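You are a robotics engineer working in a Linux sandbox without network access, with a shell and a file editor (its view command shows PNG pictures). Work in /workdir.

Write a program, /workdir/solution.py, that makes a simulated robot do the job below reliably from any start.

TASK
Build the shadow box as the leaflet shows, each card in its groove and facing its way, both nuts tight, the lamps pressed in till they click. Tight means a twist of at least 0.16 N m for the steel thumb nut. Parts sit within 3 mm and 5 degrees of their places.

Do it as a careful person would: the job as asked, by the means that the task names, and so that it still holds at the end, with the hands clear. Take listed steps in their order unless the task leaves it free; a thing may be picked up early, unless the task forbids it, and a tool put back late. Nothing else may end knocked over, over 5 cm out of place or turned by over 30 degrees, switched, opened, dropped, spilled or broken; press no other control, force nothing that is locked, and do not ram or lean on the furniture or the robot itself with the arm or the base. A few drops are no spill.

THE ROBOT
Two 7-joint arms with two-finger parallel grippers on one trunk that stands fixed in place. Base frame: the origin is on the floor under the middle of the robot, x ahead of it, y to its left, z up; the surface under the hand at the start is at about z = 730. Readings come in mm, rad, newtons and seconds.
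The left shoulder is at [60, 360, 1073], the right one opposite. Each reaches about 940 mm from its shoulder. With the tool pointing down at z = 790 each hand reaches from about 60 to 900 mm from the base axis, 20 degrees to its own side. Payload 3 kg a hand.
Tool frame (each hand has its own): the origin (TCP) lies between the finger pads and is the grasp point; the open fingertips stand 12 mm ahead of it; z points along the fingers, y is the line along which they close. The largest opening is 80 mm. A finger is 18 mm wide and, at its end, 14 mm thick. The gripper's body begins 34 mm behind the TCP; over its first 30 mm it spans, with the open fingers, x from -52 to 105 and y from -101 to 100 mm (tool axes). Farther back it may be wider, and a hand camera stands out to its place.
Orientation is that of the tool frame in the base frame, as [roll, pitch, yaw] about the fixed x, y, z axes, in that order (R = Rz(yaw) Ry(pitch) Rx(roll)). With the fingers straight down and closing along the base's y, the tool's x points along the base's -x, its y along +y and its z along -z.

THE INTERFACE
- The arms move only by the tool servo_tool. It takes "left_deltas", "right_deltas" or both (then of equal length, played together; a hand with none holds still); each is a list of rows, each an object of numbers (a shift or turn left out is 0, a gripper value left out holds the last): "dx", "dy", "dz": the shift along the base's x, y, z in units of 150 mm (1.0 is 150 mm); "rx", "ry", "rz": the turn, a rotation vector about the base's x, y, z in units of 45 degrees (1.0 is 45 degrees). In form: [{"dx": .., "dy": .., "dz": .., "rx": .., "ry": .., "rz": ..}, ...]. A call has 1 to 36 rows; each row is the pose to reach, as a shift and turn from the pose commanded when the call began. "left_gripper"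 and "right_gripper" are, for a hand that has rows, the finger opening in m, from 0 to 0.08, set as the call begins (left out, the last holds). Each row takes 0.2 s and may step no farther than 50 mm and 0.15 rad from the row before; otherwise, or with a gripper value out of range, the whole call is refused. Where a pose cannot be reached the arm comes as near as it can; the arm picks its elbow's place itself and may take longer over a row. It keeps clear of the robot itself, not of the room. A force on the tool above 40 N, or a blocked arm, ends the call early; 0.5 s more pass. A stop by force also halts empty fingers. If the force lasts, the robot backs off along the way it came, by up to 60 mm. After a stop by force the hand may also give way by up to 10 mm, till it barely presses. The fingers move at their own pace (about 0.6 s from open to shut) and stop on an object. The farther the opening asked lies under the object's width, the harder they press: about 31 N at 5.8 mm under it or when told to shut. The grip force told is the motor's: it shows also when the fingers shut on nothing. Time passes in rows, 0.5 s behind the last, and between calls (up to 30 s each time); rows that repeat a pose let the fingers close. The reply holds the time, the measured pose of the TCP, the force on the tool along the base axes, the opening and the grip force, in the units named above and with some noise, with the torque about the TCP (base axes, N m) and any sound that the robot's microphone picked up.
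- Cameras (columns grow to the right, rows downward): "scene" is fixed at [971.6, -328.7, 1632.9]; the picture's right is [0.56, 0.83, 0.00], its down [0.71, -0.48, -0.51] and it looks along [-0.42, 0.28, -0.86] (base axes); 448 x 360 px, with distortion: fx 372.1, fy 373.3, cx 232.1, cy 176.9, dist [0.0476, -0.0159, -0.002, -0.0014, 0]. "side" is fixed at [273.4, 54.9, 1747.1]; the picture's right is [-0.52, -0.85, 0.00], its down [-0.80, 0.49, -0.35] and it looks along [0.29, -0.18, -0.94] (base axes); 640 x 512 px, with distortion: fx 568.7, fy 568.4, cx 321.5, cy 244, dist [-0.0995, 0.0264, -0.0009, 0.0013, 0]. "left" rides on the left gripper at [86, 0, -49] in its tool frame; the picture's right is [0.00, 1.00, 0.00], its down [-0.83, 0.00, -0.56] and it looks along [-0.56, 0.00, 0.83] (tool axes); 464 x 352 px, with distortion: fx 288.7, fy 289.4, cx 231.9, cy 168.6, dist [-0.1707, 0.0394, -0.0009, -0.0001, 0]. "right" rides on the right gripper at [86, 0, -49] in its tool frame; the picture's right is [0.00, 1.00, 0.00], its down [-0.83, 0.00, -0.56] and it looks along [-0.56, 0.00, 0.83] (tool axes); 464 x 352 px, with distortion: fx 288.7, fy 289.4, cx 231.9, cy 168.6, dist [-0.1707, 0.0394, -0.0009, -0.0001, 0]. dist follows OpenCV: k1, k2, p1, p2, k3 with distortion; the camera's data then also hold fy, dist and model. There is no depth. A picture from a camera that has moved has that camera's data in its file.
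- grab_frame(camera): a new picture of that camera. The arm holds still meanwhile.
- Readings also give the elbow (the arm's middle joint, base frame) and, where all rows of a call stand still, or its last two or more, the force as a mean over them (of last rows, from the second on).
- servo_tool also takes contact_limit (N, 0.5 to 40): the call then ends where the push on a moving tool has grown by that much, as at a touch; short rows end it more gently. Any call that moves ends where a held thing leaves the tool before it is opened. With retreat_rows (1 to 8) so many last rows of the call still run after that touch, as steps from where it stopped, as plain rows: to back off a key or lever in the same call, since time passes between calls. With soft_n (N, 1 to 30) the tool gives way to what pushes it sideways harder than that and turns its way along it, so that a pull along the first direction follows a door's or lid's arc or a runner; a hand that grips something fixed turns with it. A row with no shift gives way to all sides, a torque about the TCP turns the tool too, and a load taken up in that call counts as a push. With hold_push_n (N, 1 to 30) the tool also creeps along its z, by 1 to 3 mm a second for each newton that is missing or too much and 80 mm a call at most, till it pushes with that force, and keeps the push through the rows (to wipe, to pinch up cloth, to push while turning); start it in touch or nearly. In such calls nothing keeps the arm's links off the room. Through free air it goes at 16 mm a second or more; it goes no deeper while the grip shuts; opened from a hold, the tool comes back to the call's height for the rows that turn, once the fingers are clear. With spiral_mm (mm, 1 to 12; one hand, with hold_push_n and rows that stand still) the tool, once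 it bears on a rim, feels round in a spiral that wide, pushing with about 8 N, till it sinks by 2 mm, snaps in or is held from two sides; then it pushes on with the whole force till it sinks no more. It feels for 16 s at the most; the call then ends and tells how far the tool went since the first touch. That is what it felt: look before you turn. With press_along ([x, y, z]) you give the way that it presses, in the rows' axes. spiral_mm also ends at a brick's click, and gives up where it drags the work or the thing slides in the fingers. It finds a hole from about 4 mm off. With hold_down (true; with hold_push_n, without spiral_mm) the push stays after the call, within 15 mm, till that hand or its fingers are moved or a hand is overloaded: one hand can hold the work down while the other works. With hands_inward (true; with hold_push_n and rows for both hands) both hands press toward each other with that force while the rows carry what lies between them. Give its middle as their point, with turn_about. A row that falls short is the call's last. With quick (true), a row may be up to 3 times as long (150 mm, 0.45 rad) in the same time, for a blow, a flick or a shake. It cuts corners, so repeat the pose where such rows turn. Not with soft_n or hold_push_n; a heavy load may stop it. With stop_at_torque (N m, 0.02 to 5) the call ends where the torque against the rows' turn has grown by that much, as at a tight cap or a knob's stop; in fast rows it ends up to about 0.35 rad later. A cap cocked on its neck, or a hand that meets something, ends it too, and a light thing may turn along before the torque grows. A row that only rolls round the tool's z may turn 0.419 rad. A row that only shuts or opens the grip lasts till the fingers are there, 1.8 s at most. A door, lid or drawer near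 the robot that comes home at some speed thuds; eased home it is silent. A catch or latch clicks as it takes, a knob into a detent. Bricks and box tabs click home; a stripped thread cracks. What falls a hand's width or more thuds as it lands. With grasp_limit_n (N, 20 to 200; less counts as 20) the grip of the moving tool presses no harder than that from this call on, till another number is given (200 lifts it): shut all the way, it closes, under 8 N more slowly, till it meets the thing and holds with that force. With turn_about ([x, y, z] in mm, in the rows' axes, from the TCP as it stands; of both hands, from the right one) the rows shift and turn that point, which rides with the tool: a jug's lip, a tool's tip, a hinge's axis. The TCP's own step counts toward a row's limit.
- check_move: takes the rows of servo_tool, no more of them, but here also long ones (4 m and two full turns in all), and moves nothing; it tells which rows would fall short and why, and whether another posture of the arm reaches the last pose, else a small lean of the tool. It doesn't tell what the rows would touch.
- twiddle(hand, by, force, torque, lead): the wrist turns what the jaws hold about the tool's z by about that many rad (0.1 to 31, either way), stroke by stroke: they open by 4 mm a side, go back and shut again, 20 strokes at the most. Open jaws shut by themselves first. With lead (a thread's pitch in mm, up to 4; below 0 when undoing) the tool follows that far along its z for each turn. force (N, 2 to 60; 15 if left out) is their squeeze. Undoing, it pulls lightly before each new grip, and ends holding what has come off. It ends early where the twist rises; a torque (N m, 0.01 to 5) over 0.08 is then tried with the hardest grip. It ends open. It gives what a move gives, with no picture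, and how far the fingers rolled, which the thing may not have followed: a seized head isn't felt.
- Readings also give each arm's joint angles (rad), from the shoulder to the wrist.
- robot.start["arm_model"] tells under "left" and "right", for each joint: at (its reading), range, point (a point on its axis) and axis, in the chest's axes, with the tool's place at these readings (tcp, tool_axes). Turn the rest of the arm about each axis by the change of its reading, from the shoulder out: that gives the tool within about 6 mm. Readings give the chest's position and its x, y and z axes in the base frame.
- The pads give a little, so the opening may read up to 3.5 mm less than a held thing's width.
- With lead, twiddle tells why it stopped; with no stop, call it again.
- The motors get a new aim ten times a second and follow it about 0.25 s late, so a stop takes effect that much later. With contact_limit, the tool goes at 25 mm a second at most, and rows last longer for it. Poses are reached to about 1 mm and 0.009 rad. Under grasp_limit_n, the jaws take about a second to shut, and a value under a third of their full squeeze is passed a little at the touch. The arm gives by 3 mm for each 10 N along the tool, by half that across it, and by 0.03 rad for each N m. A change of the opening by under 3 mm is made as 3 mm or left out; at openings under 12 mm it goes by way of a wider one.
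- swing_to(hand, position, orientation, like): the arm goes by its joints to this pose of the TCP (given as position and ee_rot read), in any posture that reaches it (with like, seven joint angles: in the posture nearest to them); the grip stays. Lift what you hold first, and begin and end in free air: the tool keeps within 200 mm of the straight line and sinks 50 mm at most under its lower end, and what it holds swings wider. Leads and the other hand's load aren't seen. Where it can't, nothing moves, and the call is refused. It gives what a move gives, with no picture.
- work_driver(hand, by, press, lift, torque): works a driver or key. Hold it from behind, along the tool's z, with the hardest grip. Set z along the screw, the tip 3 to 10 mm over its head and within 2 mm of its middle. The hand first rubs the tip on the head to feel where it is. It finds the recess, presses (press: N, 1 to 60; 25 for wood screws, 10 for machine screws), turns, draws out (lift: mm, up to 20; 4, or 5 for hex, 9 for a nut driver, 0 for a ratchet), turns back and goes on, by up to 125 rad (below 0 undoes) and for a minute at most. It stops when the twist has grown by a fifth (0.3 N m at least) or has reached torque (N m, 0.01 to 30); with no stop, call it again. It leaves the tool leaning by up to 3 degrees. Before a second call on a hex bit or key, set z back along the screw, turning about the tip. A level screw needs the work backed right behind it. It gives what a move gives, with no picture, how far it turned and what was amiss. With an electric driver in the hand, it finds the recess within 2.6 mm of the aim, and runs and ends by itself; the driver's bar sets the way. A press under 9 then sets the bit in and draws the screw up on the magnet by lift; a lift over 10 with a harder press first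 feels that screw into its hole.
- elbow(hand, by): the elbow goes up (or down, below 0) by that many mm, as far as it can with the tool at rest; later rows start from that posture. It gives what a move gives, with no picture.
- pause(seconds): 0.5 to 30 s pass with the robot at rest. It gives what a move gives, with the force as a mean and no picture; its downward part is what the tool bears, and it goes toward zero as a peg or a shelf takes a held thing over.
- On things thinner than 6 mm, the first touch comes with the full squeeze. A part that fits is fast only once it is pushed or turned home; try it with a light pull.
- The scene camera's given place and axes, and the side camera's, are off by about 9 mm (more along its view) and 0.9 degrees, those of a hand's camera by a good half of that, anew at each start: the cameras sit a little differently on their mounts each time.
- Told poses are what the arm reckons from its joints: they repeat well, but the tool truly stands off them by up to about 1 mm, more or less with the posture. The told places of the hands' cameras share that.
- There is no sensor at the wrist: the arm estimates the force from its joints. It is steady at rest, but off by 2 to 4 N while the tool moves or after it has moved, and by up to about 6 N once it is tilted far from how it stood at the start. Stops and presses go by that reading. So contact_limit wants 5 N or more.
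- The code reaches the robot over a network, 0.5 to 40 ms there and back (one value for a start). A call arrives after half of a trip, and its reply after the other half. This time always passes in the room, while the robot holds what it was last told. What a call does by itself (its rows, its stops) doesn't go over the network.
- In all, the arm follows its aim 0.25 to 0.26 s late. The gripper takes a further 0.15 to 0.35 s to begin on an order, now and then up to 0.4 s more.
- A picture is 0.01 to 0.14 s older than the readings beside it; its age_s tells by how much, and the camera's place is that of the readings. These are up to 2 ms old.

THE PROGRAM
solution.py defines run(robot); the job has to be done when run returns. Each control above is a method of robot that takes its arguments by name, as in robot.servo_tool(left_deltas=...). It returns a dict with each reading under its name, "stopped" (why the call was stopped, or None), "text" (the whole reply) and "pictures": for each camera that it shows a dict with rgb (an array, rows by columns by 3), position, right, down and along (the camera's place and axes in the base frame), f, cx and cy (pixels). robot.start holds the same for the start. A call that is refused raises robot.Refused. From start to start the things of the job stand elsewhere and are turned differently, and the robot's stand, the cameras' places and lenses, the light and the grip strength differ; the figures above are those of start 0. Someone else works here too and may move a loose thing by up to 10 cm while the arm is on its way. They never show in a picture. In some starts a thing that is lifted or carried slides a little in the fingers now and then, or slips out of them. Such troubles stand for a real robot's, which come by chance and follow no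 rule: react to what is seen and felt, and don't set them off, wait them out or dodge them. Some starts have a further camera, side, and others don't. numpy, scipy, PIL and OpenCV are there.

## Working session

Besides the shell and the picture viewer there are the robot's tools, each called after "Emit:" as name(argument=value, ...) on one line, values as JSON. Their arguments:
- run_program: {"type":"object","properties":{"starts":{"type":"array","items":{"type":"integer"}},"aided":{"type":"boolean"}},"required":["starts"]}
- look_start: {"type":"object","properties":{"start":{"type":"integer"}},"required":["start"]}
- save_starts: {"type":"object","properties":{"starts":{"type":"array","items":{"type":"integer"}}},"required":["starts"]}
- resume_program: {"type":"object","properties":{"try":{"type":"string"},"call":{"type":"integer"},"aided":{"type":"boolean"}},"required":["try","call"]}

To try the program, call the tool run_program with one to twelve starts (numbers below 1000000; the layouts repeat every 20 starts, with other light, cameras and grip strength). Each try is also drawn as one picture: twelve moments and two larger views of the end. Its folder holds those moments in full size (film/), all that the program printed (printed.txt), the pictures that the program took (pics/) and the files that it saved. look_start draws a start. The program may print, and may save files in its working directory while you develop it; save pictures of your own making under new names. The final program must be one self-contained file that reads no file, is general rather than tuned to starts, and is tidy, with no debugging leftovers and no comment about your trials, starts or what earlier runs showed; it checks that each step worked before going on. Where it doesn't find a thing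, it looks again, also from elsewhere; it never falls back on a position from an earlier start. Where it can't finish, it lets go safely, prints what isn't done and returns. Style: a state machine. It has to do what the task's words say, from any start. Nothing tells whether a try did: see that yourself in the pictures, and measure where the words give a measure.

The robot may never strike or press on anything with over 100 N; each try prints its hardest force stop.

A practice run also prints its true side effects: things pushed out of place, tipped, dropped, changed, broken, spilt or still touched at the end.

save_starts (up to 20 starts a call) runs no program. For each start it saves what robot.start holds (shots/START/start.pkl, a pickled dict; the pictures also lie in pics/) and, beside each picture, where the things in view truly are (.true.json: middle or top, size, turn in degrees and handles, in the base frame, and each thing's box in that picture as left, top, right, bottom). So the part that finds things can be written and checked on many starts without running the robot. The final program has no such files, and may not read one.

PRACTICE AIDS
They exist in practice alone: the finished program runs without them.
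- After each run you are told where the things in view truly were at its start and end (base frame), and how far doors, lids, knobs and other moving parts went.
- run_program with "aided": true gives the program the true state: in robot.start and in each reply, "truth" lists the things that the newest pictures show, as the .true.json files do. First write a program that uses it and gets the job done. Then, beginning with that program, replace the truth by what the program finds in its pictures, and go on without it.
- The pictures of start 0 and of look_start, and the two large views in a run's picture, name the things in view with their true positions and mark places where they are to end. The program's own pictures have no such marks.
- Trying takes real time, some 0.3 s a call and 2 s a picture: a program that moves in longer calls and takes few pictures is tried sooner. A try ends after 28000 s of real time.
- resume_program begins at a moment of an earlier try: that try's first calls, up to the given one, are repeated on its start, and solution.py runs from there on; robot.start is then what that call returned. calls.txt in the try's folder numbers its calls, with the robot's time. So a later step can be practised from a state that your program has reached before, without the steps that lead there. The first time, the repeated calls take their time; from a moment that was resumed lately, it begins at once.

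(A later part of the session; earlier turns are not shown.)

Emit:
run_program(starts=[212,213,214,215,216,217,218,219,220,225,226,231])

```text
start 212: the program ran to its end; ended at 942 s after 330 calls; force stops 0; side effects: none; picture: runs/022_start212/film.png
truly, at the start (base frame, mm): clear pane middle [575.0, 210.0, 789.0], turned -90.0 degrees; white scene card middle [467.0, 210.0, 789.0], turned -90.0 degrees; red scene card middle [395.0, 210.0, 789.0], turned -90.0 degrees; green scene card middle [611.0, 210.0, 789.0], turned -90.0 degrees; teal scene card middle [503.0, 210.0, 789.0], turned -90.0 degrees; grey scene card middle [431.0, 210.0, 789.0], turned -90.0 degrees; gold scene card middle [539.0, 210.0, 789.0], turned -90.0 degrees; blue scene card middle [647.0, 210.0, 789.0], turned -90.0 degrees; shadow box lid middle [598.0, -220.0, 751.0], turned -90.0 degrees; steel thumb nut middle [492.0, -226.0, 745.0], turned -96.0 degrees; push-in lamp middle [374.0, -91.0, 750.0], turned 138.0 degrees; steel thumb nut middle [428.0, -143.0, 745.0], turned 111.0 degrees; push-in lamp middle [369.0, -35.0, 750.0], turned -170.0 degrees; shadow box case middle [538.0, -5.0, 803.0], turned -90.0 degrees; shadow box project board middle [627.0, -5.0, 749.0], turned -90.0 degrees; shadow box leaflet middle [806.0, -5.0, 872.0], turned -90.0 degrees
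truly, at the end (base frame, mm): clear pane middle [475.0, -5.0, 799.0], turned -90.0 degrees; white scene card middle [489.0, -5.0, 799.0], turned -91.0 degrees; red scene card middle [503.0, -4.0, 799.0], turned -91.0 degrees; green scene card middle [517.0, -5.0, 799.0], turned -91.0 degrees; teal scene card middle [531.0, -5.0, 799.0], turned -91.0 degrees; grey scene card middle [545.0, -5.0, 799.0], turned -91.0 degrees; gold scene card middle [559.0, -5.0, 799.0], turned -90.0 degrees; blue scene card middle [574.0, -6.0, 799.0], turned -91.0 degrees; shadow box lid middle [539.0, -6.0, 862.0], turned -91.0 degrees; steel thumb nut middle [538.0, 72.0, 862.0], turned -92.0 degrees; push-in lamp middle [595.0, 29.0, 856.0], turned -65.0 degrees; steel thumb nut middle [537.0, -81.0, 862.0], turned 13.0 degrees; push-in lamp middle [594.0, -41.0, 856.0], turned 25.0 degrees; folded green t-shirt middle [517.0, -518.0, 744.0], turned -91.0 degrees; gift tray middle [517.0, -495.0, 742.0], turned -90.0 degrees; red peg stamp middle [704.0, -521.0, 758.0], turned -90.0 degrees
The blue card is in place.
The gold card is in place.
The grey card is in place.
The teal card is in place.
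The green card is in place.
The red card is in place.
The white card is in place.
The pane is in place.
The lid is in place.
The right nut is in place.
The left nut is in place.
The left lamp is in place.
take_part: the fingers stand 0.0 mm apart on a thing of 22 mm
The right lamp is in place.
The shadow box is built.

start 213: the program ran to its end; ended at 986 s after 334 calls; force stops 0; side effects: none; picture: runs/022_start213/film.png
truly, at the start (base frame, mm): clear pane middle [575.0, 210.0, 789.0], turned -90.0 degrees; white scene card middle [467.0, 210.0, 789.0], turned -90.0 degrees; red scene card middle [395.0, 210.0, 789.0], turned -90.0 degrees; green scene card middle [611.0, 210.0, 789.0], turned -90.0 degrees; teal scene card middle [503.0, 210.0, 789.0], turned -90.0 degrees; grey scene card middle [431.0, 210.0, 789.0], turned -90.0 degrees; gold scene card middle [539.0, 210.0, 789.0], turned -90.0 degrees; blue scene card middle [647.0, 210.0, 789.0], turned -90.0 degrees; shadow box lid middle [598.0, -220.0, 751.0], turned -90.0 degrees; steel thumb nut middle [372.0, -208.0, 745.0], turned -16.0 degrees; push-in lamp middle [463.0, -231.0, 750.0], turned -105.0 degrees; steel thumb nut middle [671.0, 90.0, 745.0], turned 172.0 degrees; push-in lamp middle [643.0, -63.0, 750.0], turned 70.0 degrees; shadow box case middle [538.0, -5.0, 803.0], turned -90.0 degrees; orange peg stamp middle [704.0, -362.0, 758.0], turned -90.0 degrees; gift tray middle [517.0, -495.0, 742.0], turned -90.0 degrees
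truly, at the end (base frame, mm): clear pane middle [475.0, -5.0, 799.0], turned -90.0 degrees; white scene card middle [489.0, -4.0, 799.0], turned -90.0 degrees; red scene card middle [503.0, -5.0, 799.0], turned -90.0 degrees; green scene card middle [517.0, -4.0, 799.0], turned -90.0 degrees; teal scene card middle [531.0, -5.0, 799.0], turned -90.0 degrees; grey scene card middle [545.0, -4.0, 799.0], turned -90.0 degrees; gold scene card middle [559.0, -5.0, 799.0], turned -90.0 degrees; blue scene card middle [574.0, -6.0, 799.0], turned -90.0 degrees; shadow box lid middle [538.0, -5.0, 862.0], turned -90.0 degrees; steel thumb nut middle [537.0, 72.0, 862.0], turned -19.0 degrees; push-in lamp middle [593.0, 30.0, 856.0], turned -73.0 degrees; steel thumb nut middle [538.0, -81.0, 862.0], turned -121.0 degrees; push-in lamp middle [593.0, -40.0, 856.0], turned -28.0 degrees; folded green t-shirt middle [517.0, -518.0, 744.0], turned -91.0 degrees; gift tray middle [517.0, -495.0, 742.0], turned -90.0 degrees; red peg stamp middle [704.0, -521.0, 758.0], turned -90.0 degrees
The blue card is in place.
The gold card is in place.
The grey card is in place.
The teal card is in place.
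The green card is in place.
The red card is in place.
The white card is in place.
The pane is in place.
The lid is in place.
The right nut is in place.
The left nut is in place.
The left lamp is in place.
The right lamp is in place.
The shadow box is built.

start 214: the program ran to its end; ended at 947 s after 339 calls; force stops 0; side effects: none; picture: runs/022_start214/film.png
truly, at the start (base frame, mm): clear pane middle [525.0, 160.0, 789.0], turned -90.0 degrees; white scene card middle [417.0, 160.0, 789.0], turned -90.0 degrees; red scene card middle [345.0, 160.0, 789.0], turned -90.0 degrees; green scene card middle [561.0, 160.0, 789.0], turned -90.0 degrees; teal scene card middle [453.0, 160.0, 789.0], turned -90.0 degrees; grey scene card middle [381.0, 160.0, 789.0], turned -90.0 degrees; gold scene card middle [489.0, 160.0, 789.0], turned -90.0 degrees; blue scene card middle [597.0, 160.0, 789.0], turned -90.0 degrees; shadow box lid middle [545.0, -298.0, 751.0], turned 91.0 degrees; steel thumb nut middle [429.0, -190.0, 745.0], turned 1.0 degrees; push-in lamp middle [386.0, -112.0, 750.0], turned 61.0 degrees; steel thumb nut middle [319.0, -90.0, 745.0], turned 160.0 degrees; push-in lamp middle [443.0, -349.0, 750.0], turned 97.0 degrees; shadow box case middle [488.0, -55.0, 803.0], turned -90.0 degrees; shadow box leaflet middle [756.0, -55.0, 872.0], turned -90.0 degrees; shadow box project board middle [577.0, -55.0, 749.0], turned -90.0 degrees
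truly, at the end (base frame, mm): clear pane middle [426.0, -55.0, 799.0], turned -90.0 degrees; white scene card middle [439.0, -55.0, 799.0], turned -90.0 degrees; red scene card middle [454.0, -55.0, 799.0], turned -90.0 degrees; green scene card middle [468.0, -55.0, 799.0], turned -90.0 degrees; teal scene card middle [482.0, -54.0, 799.0], turned -90.0 degrees; grey scene card middle [496.0, -54.0, 799.0], turned -90.0 degrees; gold scene card middle [510.0, -54.0, 799.0], turned -90.0 degrees; blue scene card middle [524.0, -56.0, 799.0], turned -90.0 degrees; shadow box lid middle [489.0, -55.0, 862.0], turned -90.0 degrees; steel thumb nut middle [488.0, 22.0, 862.0], turned 80.0 degrees; push-in lamp middle [543.0, -19.0, 856.0], turned -44.0 degrees; steel thumb nut middle [488.0, -131.0, 862.0], turned 108.0 degrees; push-in lamp middle [544.0, -89.0, 856.0], turned -103.0 degrees; folded green t-shirt middle [467.0, -568.0, 744.0], turned -91.0 degrees; gift tray middle [467.0, -545.0, 742.0], turned -90.0 degrees; purple peg stamp middle [654.0, -518.0, 758.0], turned -90.0 degrees
The blue card is in place.
The gold card is in place.
The grey card is in place.
The teal card is in place.
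The green card is in place.
The red card is in place.
The white card is in place.
The pane is in place.
The lid is in place.
The right nut is in place.
The left nut is in place.
The left lamp is in place.
take_part: the fingers stand 0.0 mm apart on a thing of 22 mm
The right lamp is in place.
The shadow box is built.

start 215: the program ran to its end; ended at 1034 s after 596 calls; force stops 0; side effects: none; picture: runs/022_start215/film.png
truly, at the start (base frame, mm): clear pane middle [625.0, 310.0, 789.0], turned -90.0 degrees; white scene card middle [517.0, 310.0, 789.0], turned -90.0 degrees; red scene card middle [445.0, 310.0, 789.0], turned -90.0 degrees; green scene card middle [661.0, 310.0, 789.0], turned -90.0 degrees; teal scene card middle [553.0, 310.0, 789.0], turned -90.0 degrees; grey scene card middle [481.0, 310.0, 789.0], turned -90.0 degrees; gold scene card middle [589.0, 310.0, 789.0], turned -90.0 degrees; blue scene card middle [697.0, 310.0, 789.0], turned -90.0 degrees; shadow box lid middle [648.0, -120.0, 751.0], turned -90.0 degrees; steel thumb nut middle [423.0, -33.0, 745.0], turned -179.0 degrees; push-in lamp middle [543.0, -173.0, 750.0], turned 168.0 degrees; steel thumb nut middle [695.0, 64.0, 745.0], turned 31.0 degrees; push-in lamp middle [423.0, 98.0, 750.0], turned -112.0 degrees; shadow box case middle [588.0, 95.0, 803.0], turned -90.0 degrees
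truly, at the end (base frame, mm): clear pane middle [625.0, 310.0, 789.0], turned -90.0 degrees; white scene card middle [510.0, 104.0, 858.0], turned -52.0 degrees; red scene card middle [554.0, 95.0, 799.0], turned -90.0 degrees; green scene card middle [567.0, 94.0, 799.0], turned -90.0 degrees; teal scene card middle [581.0, 95.0, 799.0], turned -90.0 degrees; grey scene card middle [595.0, 95.0, 799.0], turned -90.0 degrees; gold scene card middle [610.0, 96.0, 799.0], turned -90.0 degrees; blue scene card middle [624.0, 96.0, 799.0], turned -90.0 degrees; shadow box lid middle [670.0, -153.0, 751.0], turned 0.0 degrees; steel thumb nut middle [423.0, -33.0, 745.0], turned -179.0 degrees; push-in lamp middle [544.0, -171.0, 750.0], turned 82.0 degrees; steel thumb nut middle [610.0, -36.0, 745.0], turned 14.0 degrees; push-in lamp middle [424.0, 98.0, 750.0], turned -23.0 degrees; folded green t-shirt middle [567.0, -418.0, 744.0], turned -91.0 degrees; gift tray middle [567.0, -395.0, 742.0], turned -90.0 degrees
The blue card is in place.
The gold card is in place.
The grey card is in place.
The teal card is in place.
take_card: the left arm stopped: stopped in row 3 (left hand): the held thing left the tool; the commanded pose is now the measured one
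The green card is in place.
The red card is in place.
insert_card: the card sticks in its groove
insert_card: what is held does not go down to its place
insert_card: what is held does not go down to its place
insert_card: what is held does not go down to its place
insert_card: what is held does not go down to its place
insert_card: what is held does not go down to its place
insert_card: what is held does not go down to its place
insert_card: what is held does not go down to its place
insert_card: what is held does not go down to its place
letting go: the left arm stopped: stopped in row 6 (left hand): the held thing left the tool; the commanded pose is now the measured one
take_card: the fingers stand 0.0 mm apart on a thing of 2 mm
Not done: white card, pane, lid, right nut, left nut, left lamp, right lamp

start 216: the program ran to its end; ended at 972 s after 342 calls; force stops 0; side effects: none; picture: runs/022_start216/film.png
truly, at the start (base frame, mm): clear pane middle [525.0, 160.0, 789.0], turned -90.0 degrees; white scene card middle [417.0, 160.0, 789.0], turned -90.0 degrees; red scene card middle [345.0, 160.0, 789.0], turned -90.0 degrees; green scene card middle [561.0, 160.0, 789.0], turned -90.0 degrees; teal scene card middle [453.0, 160.0, 789.0], turned -90.0 degrees; grey scene card middle [381.0, 160.0, 789.0], turned -90.0 degrees; gold scene card middle [489.0, 160.0, 789.0], turned -90.0 degrees; blue scene card middle [597.0, 160.0, 789.0], turned -90.0 degrees; shadow box lid middle [548.0, -270.0, 751.0], turned -90.0 degrees; steel thumb nut middle [357.0, -19.0, 745.0], turned -137.0 degrees; push-in lamp middle [398.0, -319.0, 750.0], turned 147.0 degrees; steel thumb nut middle [623.0, -113.0, 745.0], turned 49.0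 degrees; push-in lamp middle [330.0, -85.0, 750.0], turned 52.0 degrees; shadow box case middle [488.0, -55.0, 803.0], turned -90.0 degrees; shadow box leaflet middle [756.0, -55.0, 872.0], turned -90.0 degrees; shadow box project board middle [577.0, -55.0, 749.0], turned -90.0 degrees
truly, at the end (base frame, mm): clear pane middle [425.0, -55.0, 799.0], turned -90.0 degrees; white scene card middle [439.0, -55.0, 799.0], turned -90.0 degrees; red scene card middle [453.0, -55.0, 799.0], turned -89.0 degrees; green scene card middle [467.0, -55.0, 799.0], turned -90.0 degrees; teal scene card middle [481.0, -54.0, 799.0], turned -90.0 degrees; grey scene card middle [495.0, -55.0, 799.0], turned -90.0 degrees; gold scene card middle [509.0, -55.0, 799.0], turned -90.0 degrees; blue scene card middle [523.0, -54.0, 799.0], turned -90.0 degrees; shadow box lid middle [487.0, -54.0, 862.0], turned -90.0 degrees; steel thumb nut middle [488.0, -131.0, 862.0], turned -82.0 degrees; push-in lamp middle [542.0, -19.0, 856.0], turned -71.0 degrees; steel thumb nut middle [487.0, 22.0, 862.0], turned -2.0 degrees; push-in lamp middle [543.0, -89.0, 856.0], turned -56.0 degrees; folded green t-shirt middle [468.0, -568.0, 744.0], turned -91.0 degrees; gift tray middle [467.0, -545.0, 742.0], turned -90.0 degrees; purple peg stamp middle [654.0, -518.0, 758.0], turned -90.0 degrees
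The blue card is in place.
The gold card is in place.
The grey card is in place.
The teal card is in place.
The green card is in place.
The red card is in place.
The white card is in place.
The pane is in place.
The lid is in place.
The right nut is in place.
The left nut is in place.
The left lamp is in place.
The right lamp is in place.
The shadow box is built.

start 217: the program ran to its end; ended at 998 s after 353 calls; force stops 0; side effects: none; picture: runs/022_start217/film.png
truly, at the start (base frame, mm): clear pane middle [525.0, 210.0, 789.0], turned -90.0 degrees; white scene card middle [417.0, 210.0, 789.0], turned -90.0 degrees; red scene card middle [345.0, 210.0, 789.0], turned -90.0 degrees; green scene card middle [561.0, 210.0, 789.0], turned -90.0 degrees; teal scene card middle [453.0, 210.0, 789.0], turned -90.0 degrees; grey scene card middle [381.0, 210.0, 789.0], turned -90.0 degrees; gold scene card middle [489.0, 210.0, 789.0], turned -90.0 degrees; blue scene card middle [597.0, 210.0, 789.0], turned -90.0 degrees; shadow box lid middle [487.0, -242.0, 751.0], turned -171.0 degrees; steel thumb nut middle [371.0, -86.0, 745.0], turned -143.0 degrees; push-in lamp middle [321.0, -223.0, 750.0], turned 161.0 degrees; steel thumb nut middle [628.0, -47.0, 745.0], turned -179.0 degrees; push-in lamp middle [316.0, -70.0, 750.0], turned 130.0 degrees; shadow box leaflet middle [756.0, -5.0, 872.0], turned -90.0 degrees; shadow box case middle [488.0, -5.0, 803.0], turned -90.0 degrees; shadow box project board middle [577.0, -5.0, 749.0], turned -90.0 degrees
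truly, at the end (base frame, mm): clear pane middle [426.0, -5.0, 799.0], turned -90.0 degrees; white scene card middle [439.0, -5.0, 799.0], turned -90.0 degrees; red scene card middle [453.0, -4.0, 799.0], turned -90.0 degrees; green scene card middle [468.0, -4.0, 799.0], turned -90.0 degrees; teal scene card middle [482.0, -5.0, 799.0], turned -90.0 degrees; grey scene card middle [496.0, -5.0, 799.0], turned -90.0 degrees; gold scene card middle [510.0, -5.0, 799.0], turned -90.0 degrees; blue scene card middle [524.0, -5.0, 799.0], turned -90.0 degrees; shadow box lid middle [489.0, -5.0, 862.0], turned -90.0 degrees; steel thumb nut middle [487.0, 72.0, 862.0], turned 2.0 degrees; push-in lamp middle [544.0, -41.0, 856.0], turned -73.0 degrees; steel thumb nut middle [488.0, -81.0, 862.0], turned 126.0 degrees; push-in lamp middle [544.0, 29.0, 856.0], turned -79.0 degrees; folded green t-shirt middle [467.0, -518.0, 744.0], turned -91.0 degrees; gift tray middle [467.0, -495.0, 742.0], turned -90.0 degrees; red peg stamp middle [654.0, -521.0, 758.0], turned -90.0 degrees
The blue card is in place.
The gold card is in place.
The grey card is in place.
The teal card is in place.
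The green card is in place.
The red card is in place.
The white card is in place.
The pane is in place.
The lid is in place.
The right nut is in place.
The left nut is in place.
The left lamp is in place.
The right lamp is in place.
The shadow box is built.

start 218: the program ran to its end; ended at 1026 s after 364 calls; force stops 0; side effects: none; picture: runs/022_start218/film.png
truly, at the start (base frame, mm): clear pane middle [525.0, 160.0, 789.0], turned -90.0 degrees; white scene card middle [417.0, 160.0, 789.0], turned -90.0 degrees; red scene card middle [345.0, 160.0, 789.0], turned -90.0 degrees; green scene card middle [561.0, 160.0, 789.0], turned -90.0 degrees; teal scene card middle [453.0, 160.0, 789.0], turned -90.0 degrees; grey scene card middle [381.0, 160.0, 789.0], turned -90.0 degrees; gold scene card middle [489.0, 160.0, 789.0], turned -90.0 degrees; blue scene card middle [597.0, 160.0, 789.0], turned -90.0 degrees; shadow box lid middle [548.0, -270.0, 751.0], turned -90.0 degrees; steel thumb nut middle [390.0, -137.0, 745.0], turned -180.0 degrees; push-in lamp middle [322.0, -71.0, 750.0], turned 2.0 degrees; steel thumb nut middle [591.0, -115.0, 745.0], turned -68.0 degrees; push-in lamp middle [348.0, -192.0, 750.0], turned -90.0 degrees; shadow box leaflet middle [756.0, -55.0, 872.0], turned -90.0 degrees; shadow box case middle [488.0, -55.0, 803.0], turned -90.0 degrees; shadow box project board middle [577.0, -55.0, 749.0], turned -90.0 degrees
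truly, at the end (base frame, mm): clear pane middle [426.0, -54.0, 799.0], turned -90.0 degrees; white scene card middle [440.0, -56.0, 799.0], turned -90.0 degrees; red scene card middle [454.0, -55.0, 799.0], turned -90.0 degrees; green scene card middle [468.0, -55.0, 799.0], turned -90.0 degrees; teal scene card middle [482.0, -55.0, 799.0], turned -90.0 degrees; grey scene card middle [496.0, -56.0, 799.0], turned -90.0 degrees; gold scene card middle [510.0, -56.0, 799.0], turned -90.0 degrees; blue scene card middle [523.0, -55.0, 799.0], turned -90.0 degrees; shadow box lid middle [489.0, -56.0, 862.0], turned -91.0 degrees; steel thumb nut middle [488.0, 21.0, 862.0], turned -90.0 degrees; push-in lamp middle [543.0, -92.0, 856.0], turned -58.0 degrees; steel thumb nut middle [487.0, -132.0, 862.0], turned -5.0 degrees; push-in lamp middle [544.0, -22.0, 856.0], turned -58.0 degrees; folded green t-shirt middle [468.0, -568.0, 744.0], turned -91.0 degrees; gift tray middle [467.0, -545.0, 742.0], turned -90.0 degrees; purple peg stamp middle [654.0, -518.0, 758.0], turned -90.0 degrees
The blue card is in place.
The gold card is in place.
The grey card is in place.
The teal card is in place.
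The green card is in place.
The red card is in place.
The white card is in place.
The pane is in place.
The lid is in place.
The right nut is in place.
The left nut is in place.
The left lamp is in place.
The right lamp is in place.
The shadow box is built.

start 219: the program ran to its end; ended at 1023 s after 317 calls; force stops 0; side effects: none; picture: runs/022_start219/film.png
truly, at the start (base frame, mm): clear pane middle [625.0, 210.0, 789.0], turned -90.0 degrees; white scene card middle [517.0, 210.0, 789.0], turned -90.0 degrees; red scene card middle [445.0, 210.0, 789.0], turned -90.0 degrees; green scene card middle [661.0, 210.0, 789.0], turned -90.0 degrees; teal scene card middle [553.0, 210.0, 789.0], turned -90.0 degrees; grey scene card middle [481.0, 210.0, 789.0], turned -90.0 degrees; gold scene card middle [589.0, 210.0, 789.0], turned -90.0 degrees; blue scene card middle [697.0, 210.0, 789.0], turned -90.0 degrees; shadow box lid middle [648.0, -220.0, 751.0], turned -90.0 degrees; steel thumb nut middle [417.0, 23.0, 745.0], turned 139.0 degrees; push-in lamp middle [447.0, -170.0, 750.0], turned -118.0 degrees; steel thumb nut middle [446.0, -290.0, 745.0], turned 123.0 degrees; push-in lamp middle [464.0, -56.0, 750.0], turned 65.0 degrees; shadow box case middle [588.0, -5.0, 803.0], turned -90.0 degrees; shadow box project board middle [677.0, -5.0, 749.0], turned -90.0 degrees; shadow box leaflet middle [856.0, -5.0, 872.0], turned -90.0 degrees
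truly, at the end (base frame, mm): clear pane middle [526.0, -5.0, 799.0], turned -90.0 degrees; white scene card middle [539.0, -5.0, 799.0], turned -90.0 degrees; red scene card middle [553.0, -4.0, 799.0], turned -90.0 degrees; green scene card middle [568.0, -5.0, 799.0], turned -90.0 degrees; teal scene card middle [581.0, -5.0, 799.0], turned -90.0 degrees; grey scene card middle [596.0, -5.0, 799.0], turned -90.0 degrees; gold scene card middle [610.0, -5.0, 799.0], turned -90.0 degrees; blue scene card middle [624.0, -5.0, 799.0], turned -90.0 degrees; shadow box lid middle [588.0, -4.0, 862.0], turned -90.0 degrees; steel thumb nut middle [587.0, -81.0, 862.0], turned 166.0 degrees; push-in lamp middle [643.0, -39.0, 856.0], turned -76.0 degrees; steel thumb nut middle [588.0, 72.0, 862.0], turned 160.0 degrees; push-in lamp middle [644.0, 31.0, 856.0], turned -70.0 degrees; folded green t-shirt middle [568.0, -518.0, 744.0], turned -91.0 degrees; gift tray middle [567.0, -495.0, 742.0], turned -90.0 degrees
The blue card is in place.
The gold card is in place.
The grey card is in place.
The teal card is in place.
The green card is in place.
The red card is in place.
The white card is in place.
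The pane is in place.
take_lid: the fingers stand 0.0 mm apart on a thing of 16 mm
The lid is in place.
The right nut is in place.
The left nut is in place.
The left lamp is in place.
The right lamp is in place.
The shadow box is built.

start 220: the program ran to its end; ended at 1022 s after 357 calls; force stops 0; side effects: none; picture: runs/022_start220/film.png
truly, at the start (base frame, mm): clear pane middle [675.0, 160.0, 789.0], turned -90.0 degrees; white scene card middle [567.0, 160.0, 789.0], turned -90.0 degrees; red scene card middle [495.0, 160.0, 789.0], turned -90.0 degrees; green scene card middle [711.0, 160.0, 789.0], turned -90.0 degrees; teal scene card middle [603.0, 160.0, 789.0], turned -90.0 degrees; grey scene card middle [531.0, 160.0, 789.0], turned -90.0 degrees; gold scene card middle [639.0, 160.0, 789.0], turned -90.0 degrees; blue scene card middle [747.0, 160.0, 789.0], turned -90.0 degrees; shadow box lid middle [668.0, -305.0, 751.0], turned 5.0 degrees; steel thumb nut middle [508.0, -328.0, 745.0], turned -26.0 degrees; push-in lamp middle [747.0, -115.0, 750.0], turned 135.0 degrees; steel thumb nut middle [499.0, -65.0, 745.0], turned -123.0 degrees; push-in lamp middle [472.0, -270.0, 750.0], turned -122.0 degrees; shadow box case middle [638.0, -55.0, 803.0], turned -90.0 degrees; orange peg stamp middle [804.0, -412.0, 758.0], turned -90.0 degrees; gift tray middle [617.0, -545.0, 742.0], turned -90.0 degrees
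truly, at the end (base frame, mm): clear pane middle [575.0, -54.0, 799.0], turned -91.0 degrees; white scene card middle [589.0, -54.0, 799.0], turned -91.0 degrees; red scene card middle [603.0, -54.0, 799.0], turned -91.0 degrees; green scene card middle [617.0, -55.0, 799.0], turned -91.0 degrees; teal scene card middle [631.0, -56.0, 799.0], turned -91.0 degrees; grey scene card middle [645.0, -56.0, 799.0], turned -91.0 degrees; gold scene card middle [659.0, -56.0, 799.0], turned -91.0 degrees; blue scene card middle [673.0, -55.0, 799.0], turned -91.0 degrees; shadow box lid middle [638.0, -56.0, 862.0], turned -90.0 degrees; steel thumb nut middle [638.0, 22.0, 862.0], turned 32.0 degrees; push-in lamp middle [693.0, -91.0, 856.0], turned 52.0 degrees; steel thumb nut middle [636.0, -131.0, 862.0], turned -81.0 degrees; push-in lamp middle [693.0, -21.0, 856.0], turned 108.0 degrees; folded green t-shirt middle [618.0, -568.0, 744.0], turned -91.0 degrees; gift tray middle [617.0, -545.0, 742.0], turned -90.0 degrees
The blue card is in place.
The gold card is in place.
The grey card is in place.
The teal card is in place.
The green card is in place.
The red card is in place.
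The white card is in place.
The pane is in place.
The lid is in place.
The right nut is in place.
The left nut is in place.
take_part: the fingers stand 0.0 mm apart on a thing of 22 mm
The left lamp is in place.
The right lamp is in place.
The shadow box is built.

start 225: the program ran to its end; ended at 1014 s after 354 calls; force stops 0; side effects: none; picture: runs/022_start225/film.png
truly, at the start (base frame, mm): clear pane middle [575.0, 260.0, 789.0], turned -90.0 degrees; white scene card middle [467.0, 260.0, 789.0], turned -90.0 degrees; red scene card middle [395.0, 260.0, 789.0], turned -90.0 degrees; green scene card middle [611.0, 260.0, 789.0], turned -90.0 degrees; teal scene card middle [503.0, 260.0, 789.0], turned -90.0 degrees; grey scene card middle [431.0, 260.0, 789.0], turned -90.0 degrees; gold scene card middle [539.0, 260.0, 789.0], turned -90.0 degrees; blue scene card middle [647.0, 260.0, 789.0], turned -90.0 degrees; shadow box lid middle [598.0, -170.0, 751.0], turned -90.0 degrees; steel thumb nut middle [407.0, -56.0, 745.0], turned 66.0 degrees; push-in lamp middle [683.0, 1.0, 750.0], turned 31.0 degrees; steel thumb nut middle [368.0, -159.0, 745.0], turned -46.0 degrees; push-in lamp middle [470.0, -95.0, 750.0], turned -18.0 degrees; shadow box case middle [538.0, 45.0, 803.0], turned -90.0 degrees; shadow box project board middle [627.0, 45.0, 749.0], turned -90.0 degrees; shadow box leaflet middle [806.0, 45.0, 872.0], turned -90.0 degrees
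truly, at the end (base frame, mm): clear pane middle [475.0, 45.0, 799.0], turned -90.0 degrees; white scene card middle [489.0, 45.0, 799.0], turned -90.0 degrees; red scene card middle [503.0, 45.0, 799.0], turned -90.0 degrees; green scene card middle [518.0, 45.0, 799.0], turned -90.0 degrees; teal scene card middle [532.0, 44.0, 799.0], turned -90.0 degrees; grey scene card middle [545.0, 44.0, 799.0], turned -90.0 degrees; gold scene card middle [560.0, 44.0, 799.0], turned -90.0 degrees; blue scene card middle [573.0, 44.0, 799.0], turned -90.0 degrees; shadow box lid middle [539.0, 44.0, 862.0], turned -90.0 degrees; steel thumb nut middle [537.0, -31.0, 862.0], turned 8.0 degrees; push-in lamp middle [594.0, 9.0, 856.0], turned -29.0 degrees; steel thumb nut middle [538.0, 122.0, 862.0], turned -54.0 degrees; push-in lamp middle [594.0, 79.0, 856.0], turned -49.0 degrees; folded green t-shirt middle [517.0, -468.0, 744.0], turned -91.0 degrees; gift tray middle [517.0, -445.0, 742.0], turned -90.0 degrees; blue peg stamp middle [704.0, -524.0, 758.0], turned -90.0 degrees
The blue card is in place.
The gold card is in place.
The grey card is in place.
The teal card is in place.
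The green card is in place.
The red card is in place.
The white card is in place.
The pane is in place.
The lid is in place.
The right nut is in place.
The left nut is in place.
The left lamp is in place.
take_part: the lamp is not where it was
The right lamp is in place.
The shadow box is built.

start 226: the program ran to its end; ended at 924 s after 308 calls; force stops 0; side effects: none; picture: runs/022_start226/film.png
truly, at the start (base frame, mm): clear pane middle [525.0, 210.0, 789.0], turned -90.0 degrees; white scene card middle [417.0, 210.0, 789.0], turned -90.0 degrees; red scene card middle [345.0, 210.0, 789.0], turned -90.0 degrees; green scene card middle [561.0, 210.0, 789.0], turned -90.0 degrees; teal scene card middle [453.0, 210.0, 789.0], turned -90.0 degrees; grey scene card middle [381.0, 210.0, 789.0], turned -90.0 degrees; gold scene card middle [489.0, 210.0, 789.0], turned -90.0 degrees; blue scene card middle [597.0, 210.0, 789.0], turned -90.0 degrees; shadow box lid middle [548.0, -220.0, 751.0], turned -90.0 degrees; steel thumb nut middle [346.0, -220.0, 745.0], turned -21.0 degrees; push-in lamp middle [380.0, 52.0, 750.0], turned -137.0 degrees; steel thumb nut middle [605.0, -106.0, 745.0], turned 63.0 degrees; push-in lamp middle [428.0, -227.0, 750.0], turned 134.0 degrees; shadow box leaflet middle [756.0, -5.0, 872.0], turned -90.0 degrees; shadow box case middle [488.0, -5.0, 803.0], turned -90.0 degrees; orange peg stamp middle [654.0, -362.0, 758.0], turned -90.0 degrees
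truly, at the end (base frame, mm): clear pane middle [425.0, -5.0, 799.0], turned -90.0 degrees; white scene card middle [439.0, -4.0, 799.0], turned -90.0 degrees; red scene card middle [453.0, -5.0, 799.0], turned -90.0 degrees; green scene card middle [467.0, -5.0, 799.0], turned -90.0 degrees; teal scene card middle [481.0, -6.0, 799.0], turned -90.0 degrees; grey scene card middle [496.0, -5.0, 799.0], turned -90.0 degrees; gold scene card middle [509.0, -5.0, 799.0], turned -90.0 degrees; blue scene card middle [524.0, -5.0, 799.0], turned -90.0 degrees; shadow box lid middle [488.0, -6.0, 862.0], turned -90.0 degrees; steel thumb nut middle [487.0, -81.0, 862.0], turned 43.0 degrees; push-in lamp middle [543.0, -41.0, 856.0], turned -39.0 degrees; steel thumb nut middle [487.0, 72.0, 862.0], turned 82.0 degrees; push-in lamp middle [543.0, 29.0, 856.0], turned -72.0 degrees; folded green t-shirt middle [468.0, -518.0, 744.0], turned -91.0 degrees; gift tray middle [467.0, -495.0, 742.0], turned -90.0 degrees; red peg stamp middle [654.0, -521.0, 758.0], turned -90.0 degrees
The blue card is in place.
The gold card is in place.
The grey card is in place.
The teal card is in place.
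The green card is in place.
The red card is in place.
The white card is in place.
The pane is in place.
The lid is in place.
The right nut is in place.
The left nut is in place.
The left lamp is in place.
The right lamp is in place.
The shadow box is built.

start 231: the program ran to its end; ended at 865 s after 520 calls; force stops 0; side effects: none; picture: runs/022_start231/film.png
truly, at the start (base frame, mm): clear pane middle [525.0, 110.0, 789.0], turned -90.0 degrees; white scene card middle [417.0, 110.0, 789.0], turned -90.0 degrees; red scene card middle [345.0, 110.0, 789.0], turned -90.0 degrees; green scene card middle [561.0, 110.0, 789.0], turned -90.0 degrees; teal scene card middle [453.0, 110.0, 789.0], turned -90.0 degrees; grey scene card middle [381.0, 110.0, 789.0], turned -90.0 degrees; gold scene card middle [489.0, 110.0, 789.0], turned -90.0 degrees; blue scene card middle [597.0, 110.0, 789.0], turned -90.0 degrees; shadow box lid middle [548.0, -320.0, 751.0], turned -90.0 degrees; steel thumb nut middle [619.0, -158.0, 745.0], turned 79.0 degrees; push-in lamp middle [327.0, -300.0, 750.0], turned -87.0 degrees; steel thumb nut middle [371.0, -22.0, 745.0], turned -178.0 degrees; push-in lamp middle [424.0, -293.0, 750.0], turned 175.0 degrees; shadow box case middle [488.0, -105.0, 803.0], turned -90.0 degrees; shadow box leaflet middle [756.0, -105.0, 872.0], turned -90.0 degrees; shadow box project board middle [577.0, -105.0, 749.0], turned -90.0 degrees
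truly, at the end (base frame, mm): clear pane middle [424.0, -104.0, 799.0], turned -90.0 degrees; white scene card middle [438.0, -105.0, 799.0], turned -90.0 degrees; red scene card middle [452.0, -105.0, 799.0], turned -90.0 degrees; green scene card middle [466.0, -104.0, 799.0], turned -90.0 degrees; teal scene card middle [480.0, -105.0, 799.0], turned -90.0 degrees; grey scene card middle [494.0, -104.0, 799.0], turned -90.0 degrees; gold scene card middle [508.0, -104.0, 799.0], turned -90.0 degrees; blue scene card middle [522.0, -105.0, 799.0], turned -90.0 degrees; shadow box lid middle [513.0, -359.0, 762.0], turned 1.0 degrees; steel thumb nut middle [523.0, -250.0, 745.0], turned 60.0 degrees; push-in lamp middle [329.0, -300.0, 750.0], turned 0.0 degrees; steel thumb nut middle [371.0, -22.0, 745.0], turned -178.0 degrees; push-in lamp middle [418.0, -295.0, 750.0], turned -89.0 degrees; gift tray middle [467.0, -595.0, 742.0], turned -90.0 degrees; folded green t-shirt middle [468.0, -618.0, 744.0], turned -91.0 degrees; green peg stamp middle [654.0, -515.0, 758.0], turned -90.0 degrees
The blue card is in place.
The gold card is in place.
The grey card is in place.
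The teal card is in place.
The green card is in place.
The red card is in place.
The white card is in place.
The pane is in place.
take_lid: the lid is not in sight
take_lid: the lid is not in sight
take_lid: the lid is not in sight
take_lid: the lid is not in sight
take_lid: the lid is not in sight
take_lid: the lid is not in sight
take_lid: the lid is not in sight
take_lid: the lid is not in sight
take_lid: the lid is not in sight
take_lid: the lid is not in sight
Not done: lid, right nut, left nut, left lamp, right lamp
```

```bash
cd /workdir; ls runs/022_start215 runs/022_start215/pics | head -100; wc -l runs/022_start215/calls.txt; head -5 runs/022_start215/calls.txt
```

```text
runs/022_start215:
calls.txt
film
film.png
pics
printed.txt
solution.py

runs/022_start215/pics:
000_left.json
000_left.png
000_right.json
000_right.png
000_scene.json
000_scene.png
000_side.json
000_side.png
005_left.json
005_left.png
008_left.json
008_left.png
010_left.json
010_left.png
013_left.json
013_left.png
015_left.json
015_left.png
017_left.json
017_left.png
020_left.json
020_left.png
022_left.json
022_left.png
024_left.json
024_left.png
028_left.json
028_left.png
031_left.json
031_left.png
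033_left.json
033_left.png
036_left.json
036_left.png
038_left.json
038_left.png
041_left.json
041_left.png
043_left.json
043_left.png
047_right.json
047_right.png
050_right.json
050_right.png
052_right.json
052_right.png
054_right.json
054_right.png
057_right.json
057_right.png
059_right.json
059_right.png
061_right.json
061_right.png
064_right.json
064_right.png
066_right.json
066_right.png
069_right.json
069_right.png
071_right.json
071_right.png
074_right.json
074_right.png
076_right.json
076_right.png
079_right.json
079_right.png
081_right.json
081_right.png
083_right.json
083_right.png
086_right.json
086_right.png
100_right.json
100_right.png
123_right.json
123_right.png
125_right.json
125_right.png
128_right.json
128_right.png
130_right.json
130_right.png
132_right.json
132_right.png
149_left.json
149_left.png
163_left.json
163_left.png
177_left.json
596 runs/022_start215/calls.txt
1 3.9 s servo_tool
2 6.4 s servo_tool
3 10.2 s servo_tool
4 10.2 s grab_frame
5 12.7 s servo_tool
```

View /workdir/runs/022_start215/film.png

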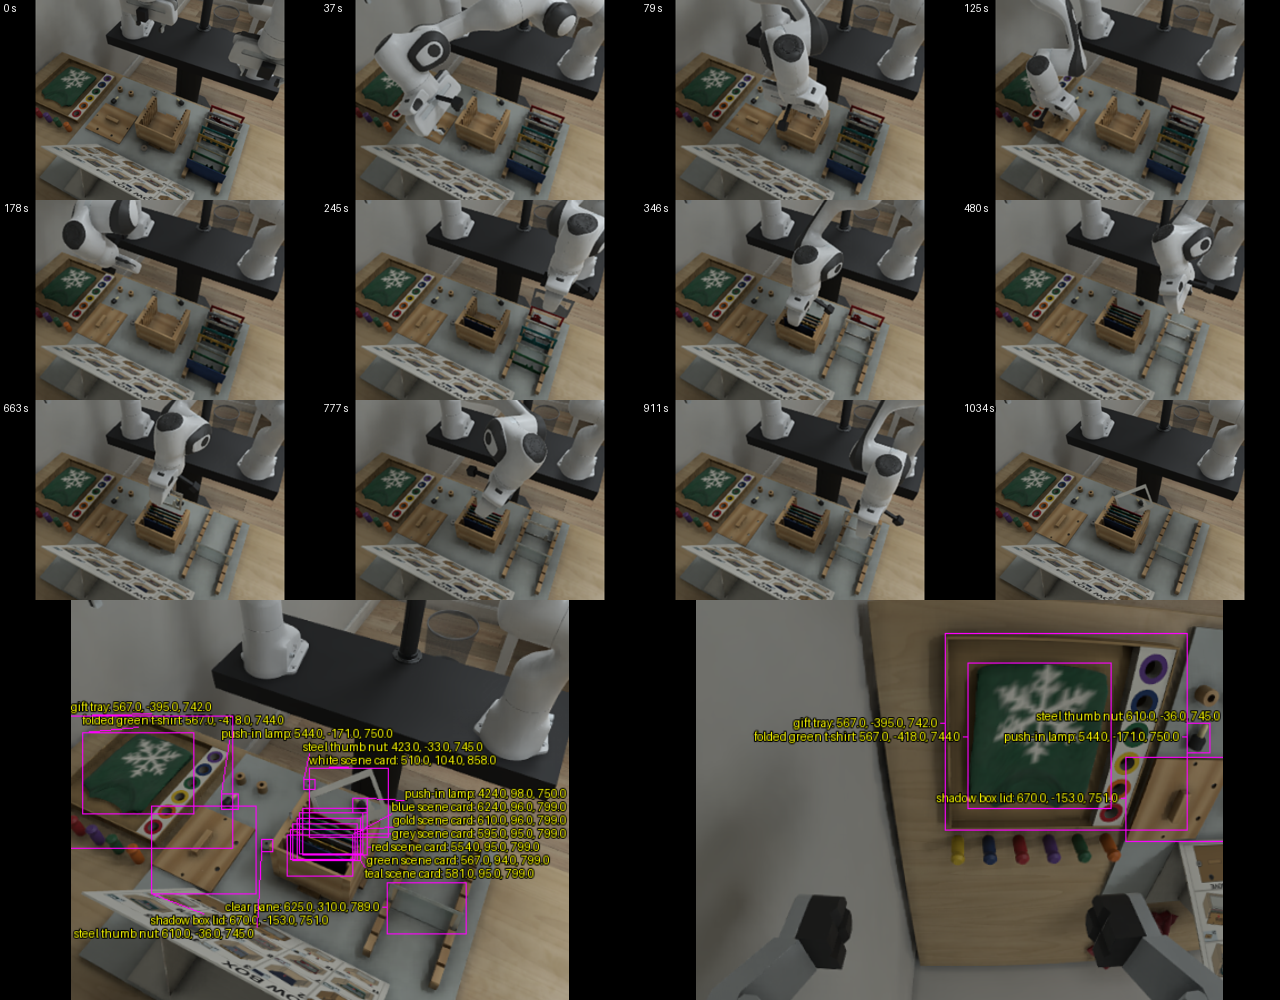

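View /workdir/runs/022_start231/film.png

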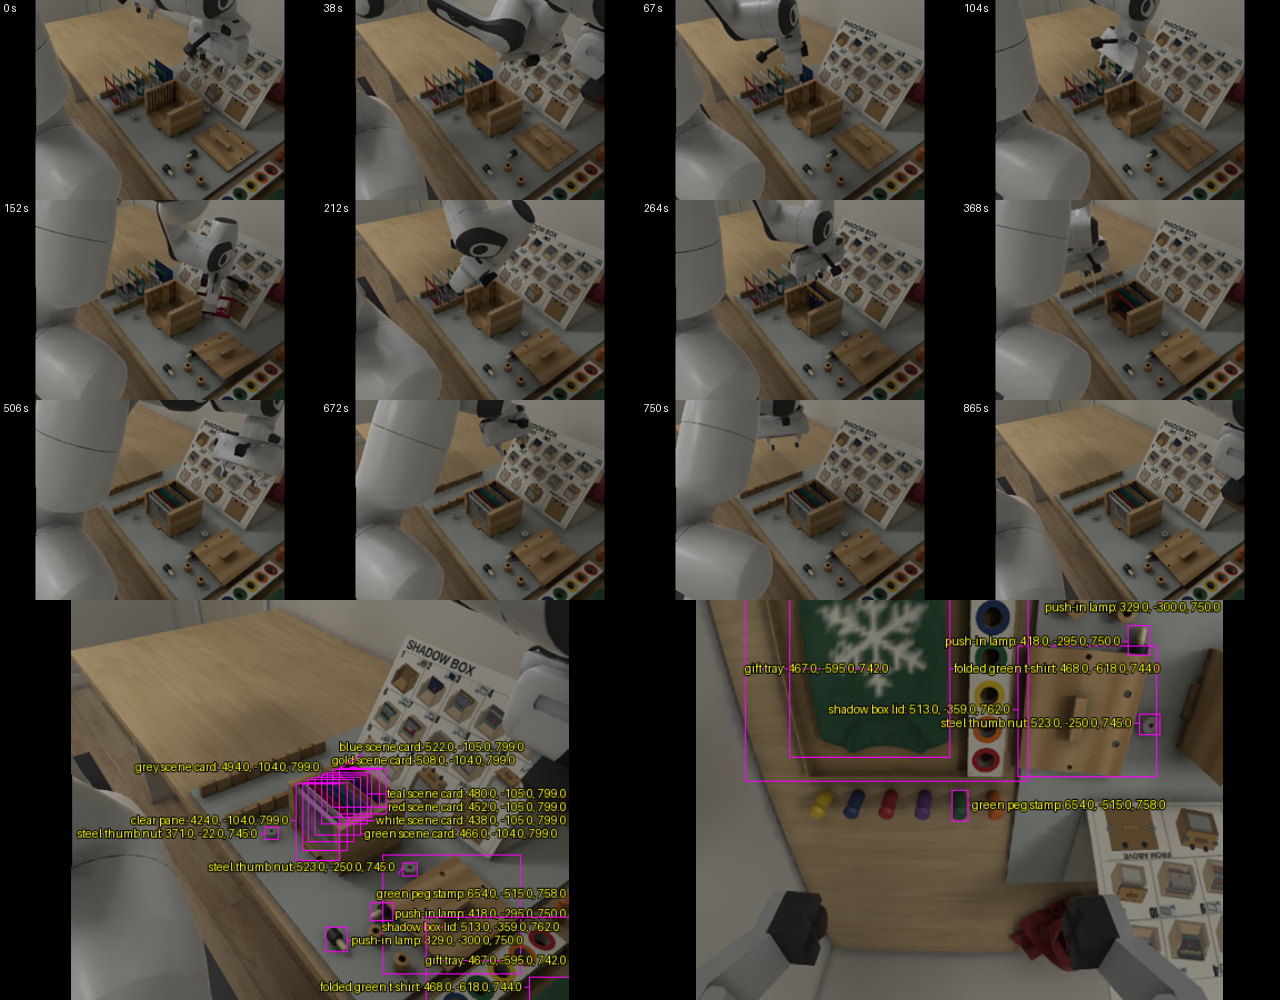

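```bash
cd /workdir; cat dev/show.py | head -30; ls runs/022_start231/pics | grep png | tr '\n' ' ' | cut -c1-1500; echo; sed -n 80,135p runs/022_start231/calls.txt | tr '\n' ';'; ls runs/022_start231/film
```

```text
import sys,pickle,cv2,numpy as np,re
# show.py run regex scale cols [rot]
def sheet(ims,cols,out):
    h=max(i.shape[0] for i in ims); w=max(i.shape[1] for i in ims)
    ims=[cv2.copyMakeBorder(i,0,h-i.shape[0],0,w-i.shape[1],0) for i in ims]
    while len(ims)%cols: ims.append(np.zeros_like(ims[0]))
    cv2.imwrite(out,np.vstack([np.hstack(ims[i:i+cols]) for i in range(0,len(ims),cols)])[:,:,::-1])
def bright(im):
    return np.clip(im.astype(float)*(235/np.percentile(im,99)),0,255).astype(np.uint8)
if __name__=='__main__':
    import glob
    run=glob.glob(f'runs/{sys.argv[1]}*')[0]
    S=pickle.load(open(run+'/shots.pkl','rb'))
    sc=float(sys.argv[3]); ims=[]
    for k,s in enumerate(S):
        if re.fullmatch(sys.argv[2],s['name']):
            im=bright(s['pic']['rgb'])
            if len(sys.argv)>5: im=im[::-1,::-1]
            im=cv2.resize(im,None,fx=sc,fy=sc,interpolation=cv2.INTER_CUBIC)
            cv2.putText(im,f"{k}:{s['name']}",(4,14),0,0.5,(255,255,0),1); ims.append(im)
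    sheet(ims,int(sys.argv[4]),'tmp/a.png'); print(len(ims))
000_left.png 000_right.png 000_scene.png 000_side.png 005_left.png 008_left.png 010_left.png 013_left.png 015_left.png 018_left.png 020_left.png 022_left.png 025_left.png 028_left.png 031_left.png 033_left.png 036_left.png 038_left.png 041_left.png 043_left.png 048_right.png 051_right.png 053_right.png 056_right.png 058_right.png 060_right.png 063_right.png 065_right.png 068_right.png 070_right.png 073_right.png 075_right.png 078_right.png 080_right.png 083_right.png 085_right.png 088_right.png 102_right.png 125_right.png 127_right.png 130_right.png 132_right.png 134_right.png 137_right.png 139_right.png 141_right.png 143_right.png 146_right.png 148_right.png 150_right.png 152_right.png 155_right.png 157_right.png 172_right.png 187_right.png 200_right.png 214_right.png 227_right.png 230_right.png 243_right.png 256_right.png 269_right.png 272_right.png 274_right.png 276_right.png 278_right.png 280_right.png 282_right.png 284_right.png 286_right.png 288_right.png 291_right.png 293_right.png 295_right.png 297_right.png 299_right.png 302_right.png 305_right.png 307_right.png 309_right.png 311_right.png 313_right.png 315_right.png 317_right.png 319_right.png 322_right.png 324_right.png 326_right.png 328_right.png 330_right.png 332_right.png 335_right.png 337_right.png 340_right.png 342_right.png 344_right.png 346_right.png 348_right.png 350_right.png 352_right.png 354_right.png 356_right.png 359_right.png 361_right.png 363_right.png 365_right.png 368_right.png 370_right.png 372_ri

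80 130.0 s servo_tool;81 133.3 s servo_tool;82 133.3 s grab_frame;83 137.8 s servo_tool;84 139.5 s servo_tool;85 141.2 s servo_tool;86 142.3 s servo_tool;87 143.5 s servo_tool;88 146.9 s servo_tool;89 148.4 s servo_tool;90 151.8 s servo_tool;91 153.3 s servo_tool;92 155.4 s servo_tool;93 157.3 s servo_tool;94 159.2 s servo_tool;95 159.9 s servo_tool;96 164.2 s servo_tool;97 166.3 s servo_tool;98 168.0 s servo_tool;99 168.9 s servo_tool;100 172.4 s servo_tool;101 172.4 s grab_frame;102 174.5 s servo_tool;103 174.5 s grab_frame;104 178.1 s servo_tool;105 178.1 s grab_frame;106 180.8 s servo_tool;107 180.8 s grab_frame;108 182.5 s servo_tool;109 182.5 s grab_frame;110 189.9 s servo_tool;111 189.9 s grab_frame;112 191.9 s servo_tool;113 191.9 s grab_frame;114 195.3 s servo_tool;115 195.3 s grab_frame;116 198.0 s servo_tool;117 198.0 s grab_frame;118 199.9 s servo_tool;119 199.9 s grab_frame;120 204.4 s servo_tool;121 204.5 s grab_frame;122 206.4 s servo_tool;123 206.4 s grab_frame;124 209.8 s servo_tool;125 209.8 s grab_frame;126 211.7 s servo_tool;127 211.7 s grab_frame;128 213.5 s servo_tool;129 213.5 s grab_frame;130 221.4 s servo_tool;131 223.3 s servo_tool;132 225.1 s servo_tool;133 226.8 s servo_tool;134 227.9 s servo_tool;135 229.0 s servo_tool;00_0s.png
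01_38s.png
02_67s.png
03_104s.png
04_152s.png
05_212s.png
06_264s.png
07_368s.png
08_506s.png
09_672s.png
10_750s.png
11_865s.png
```

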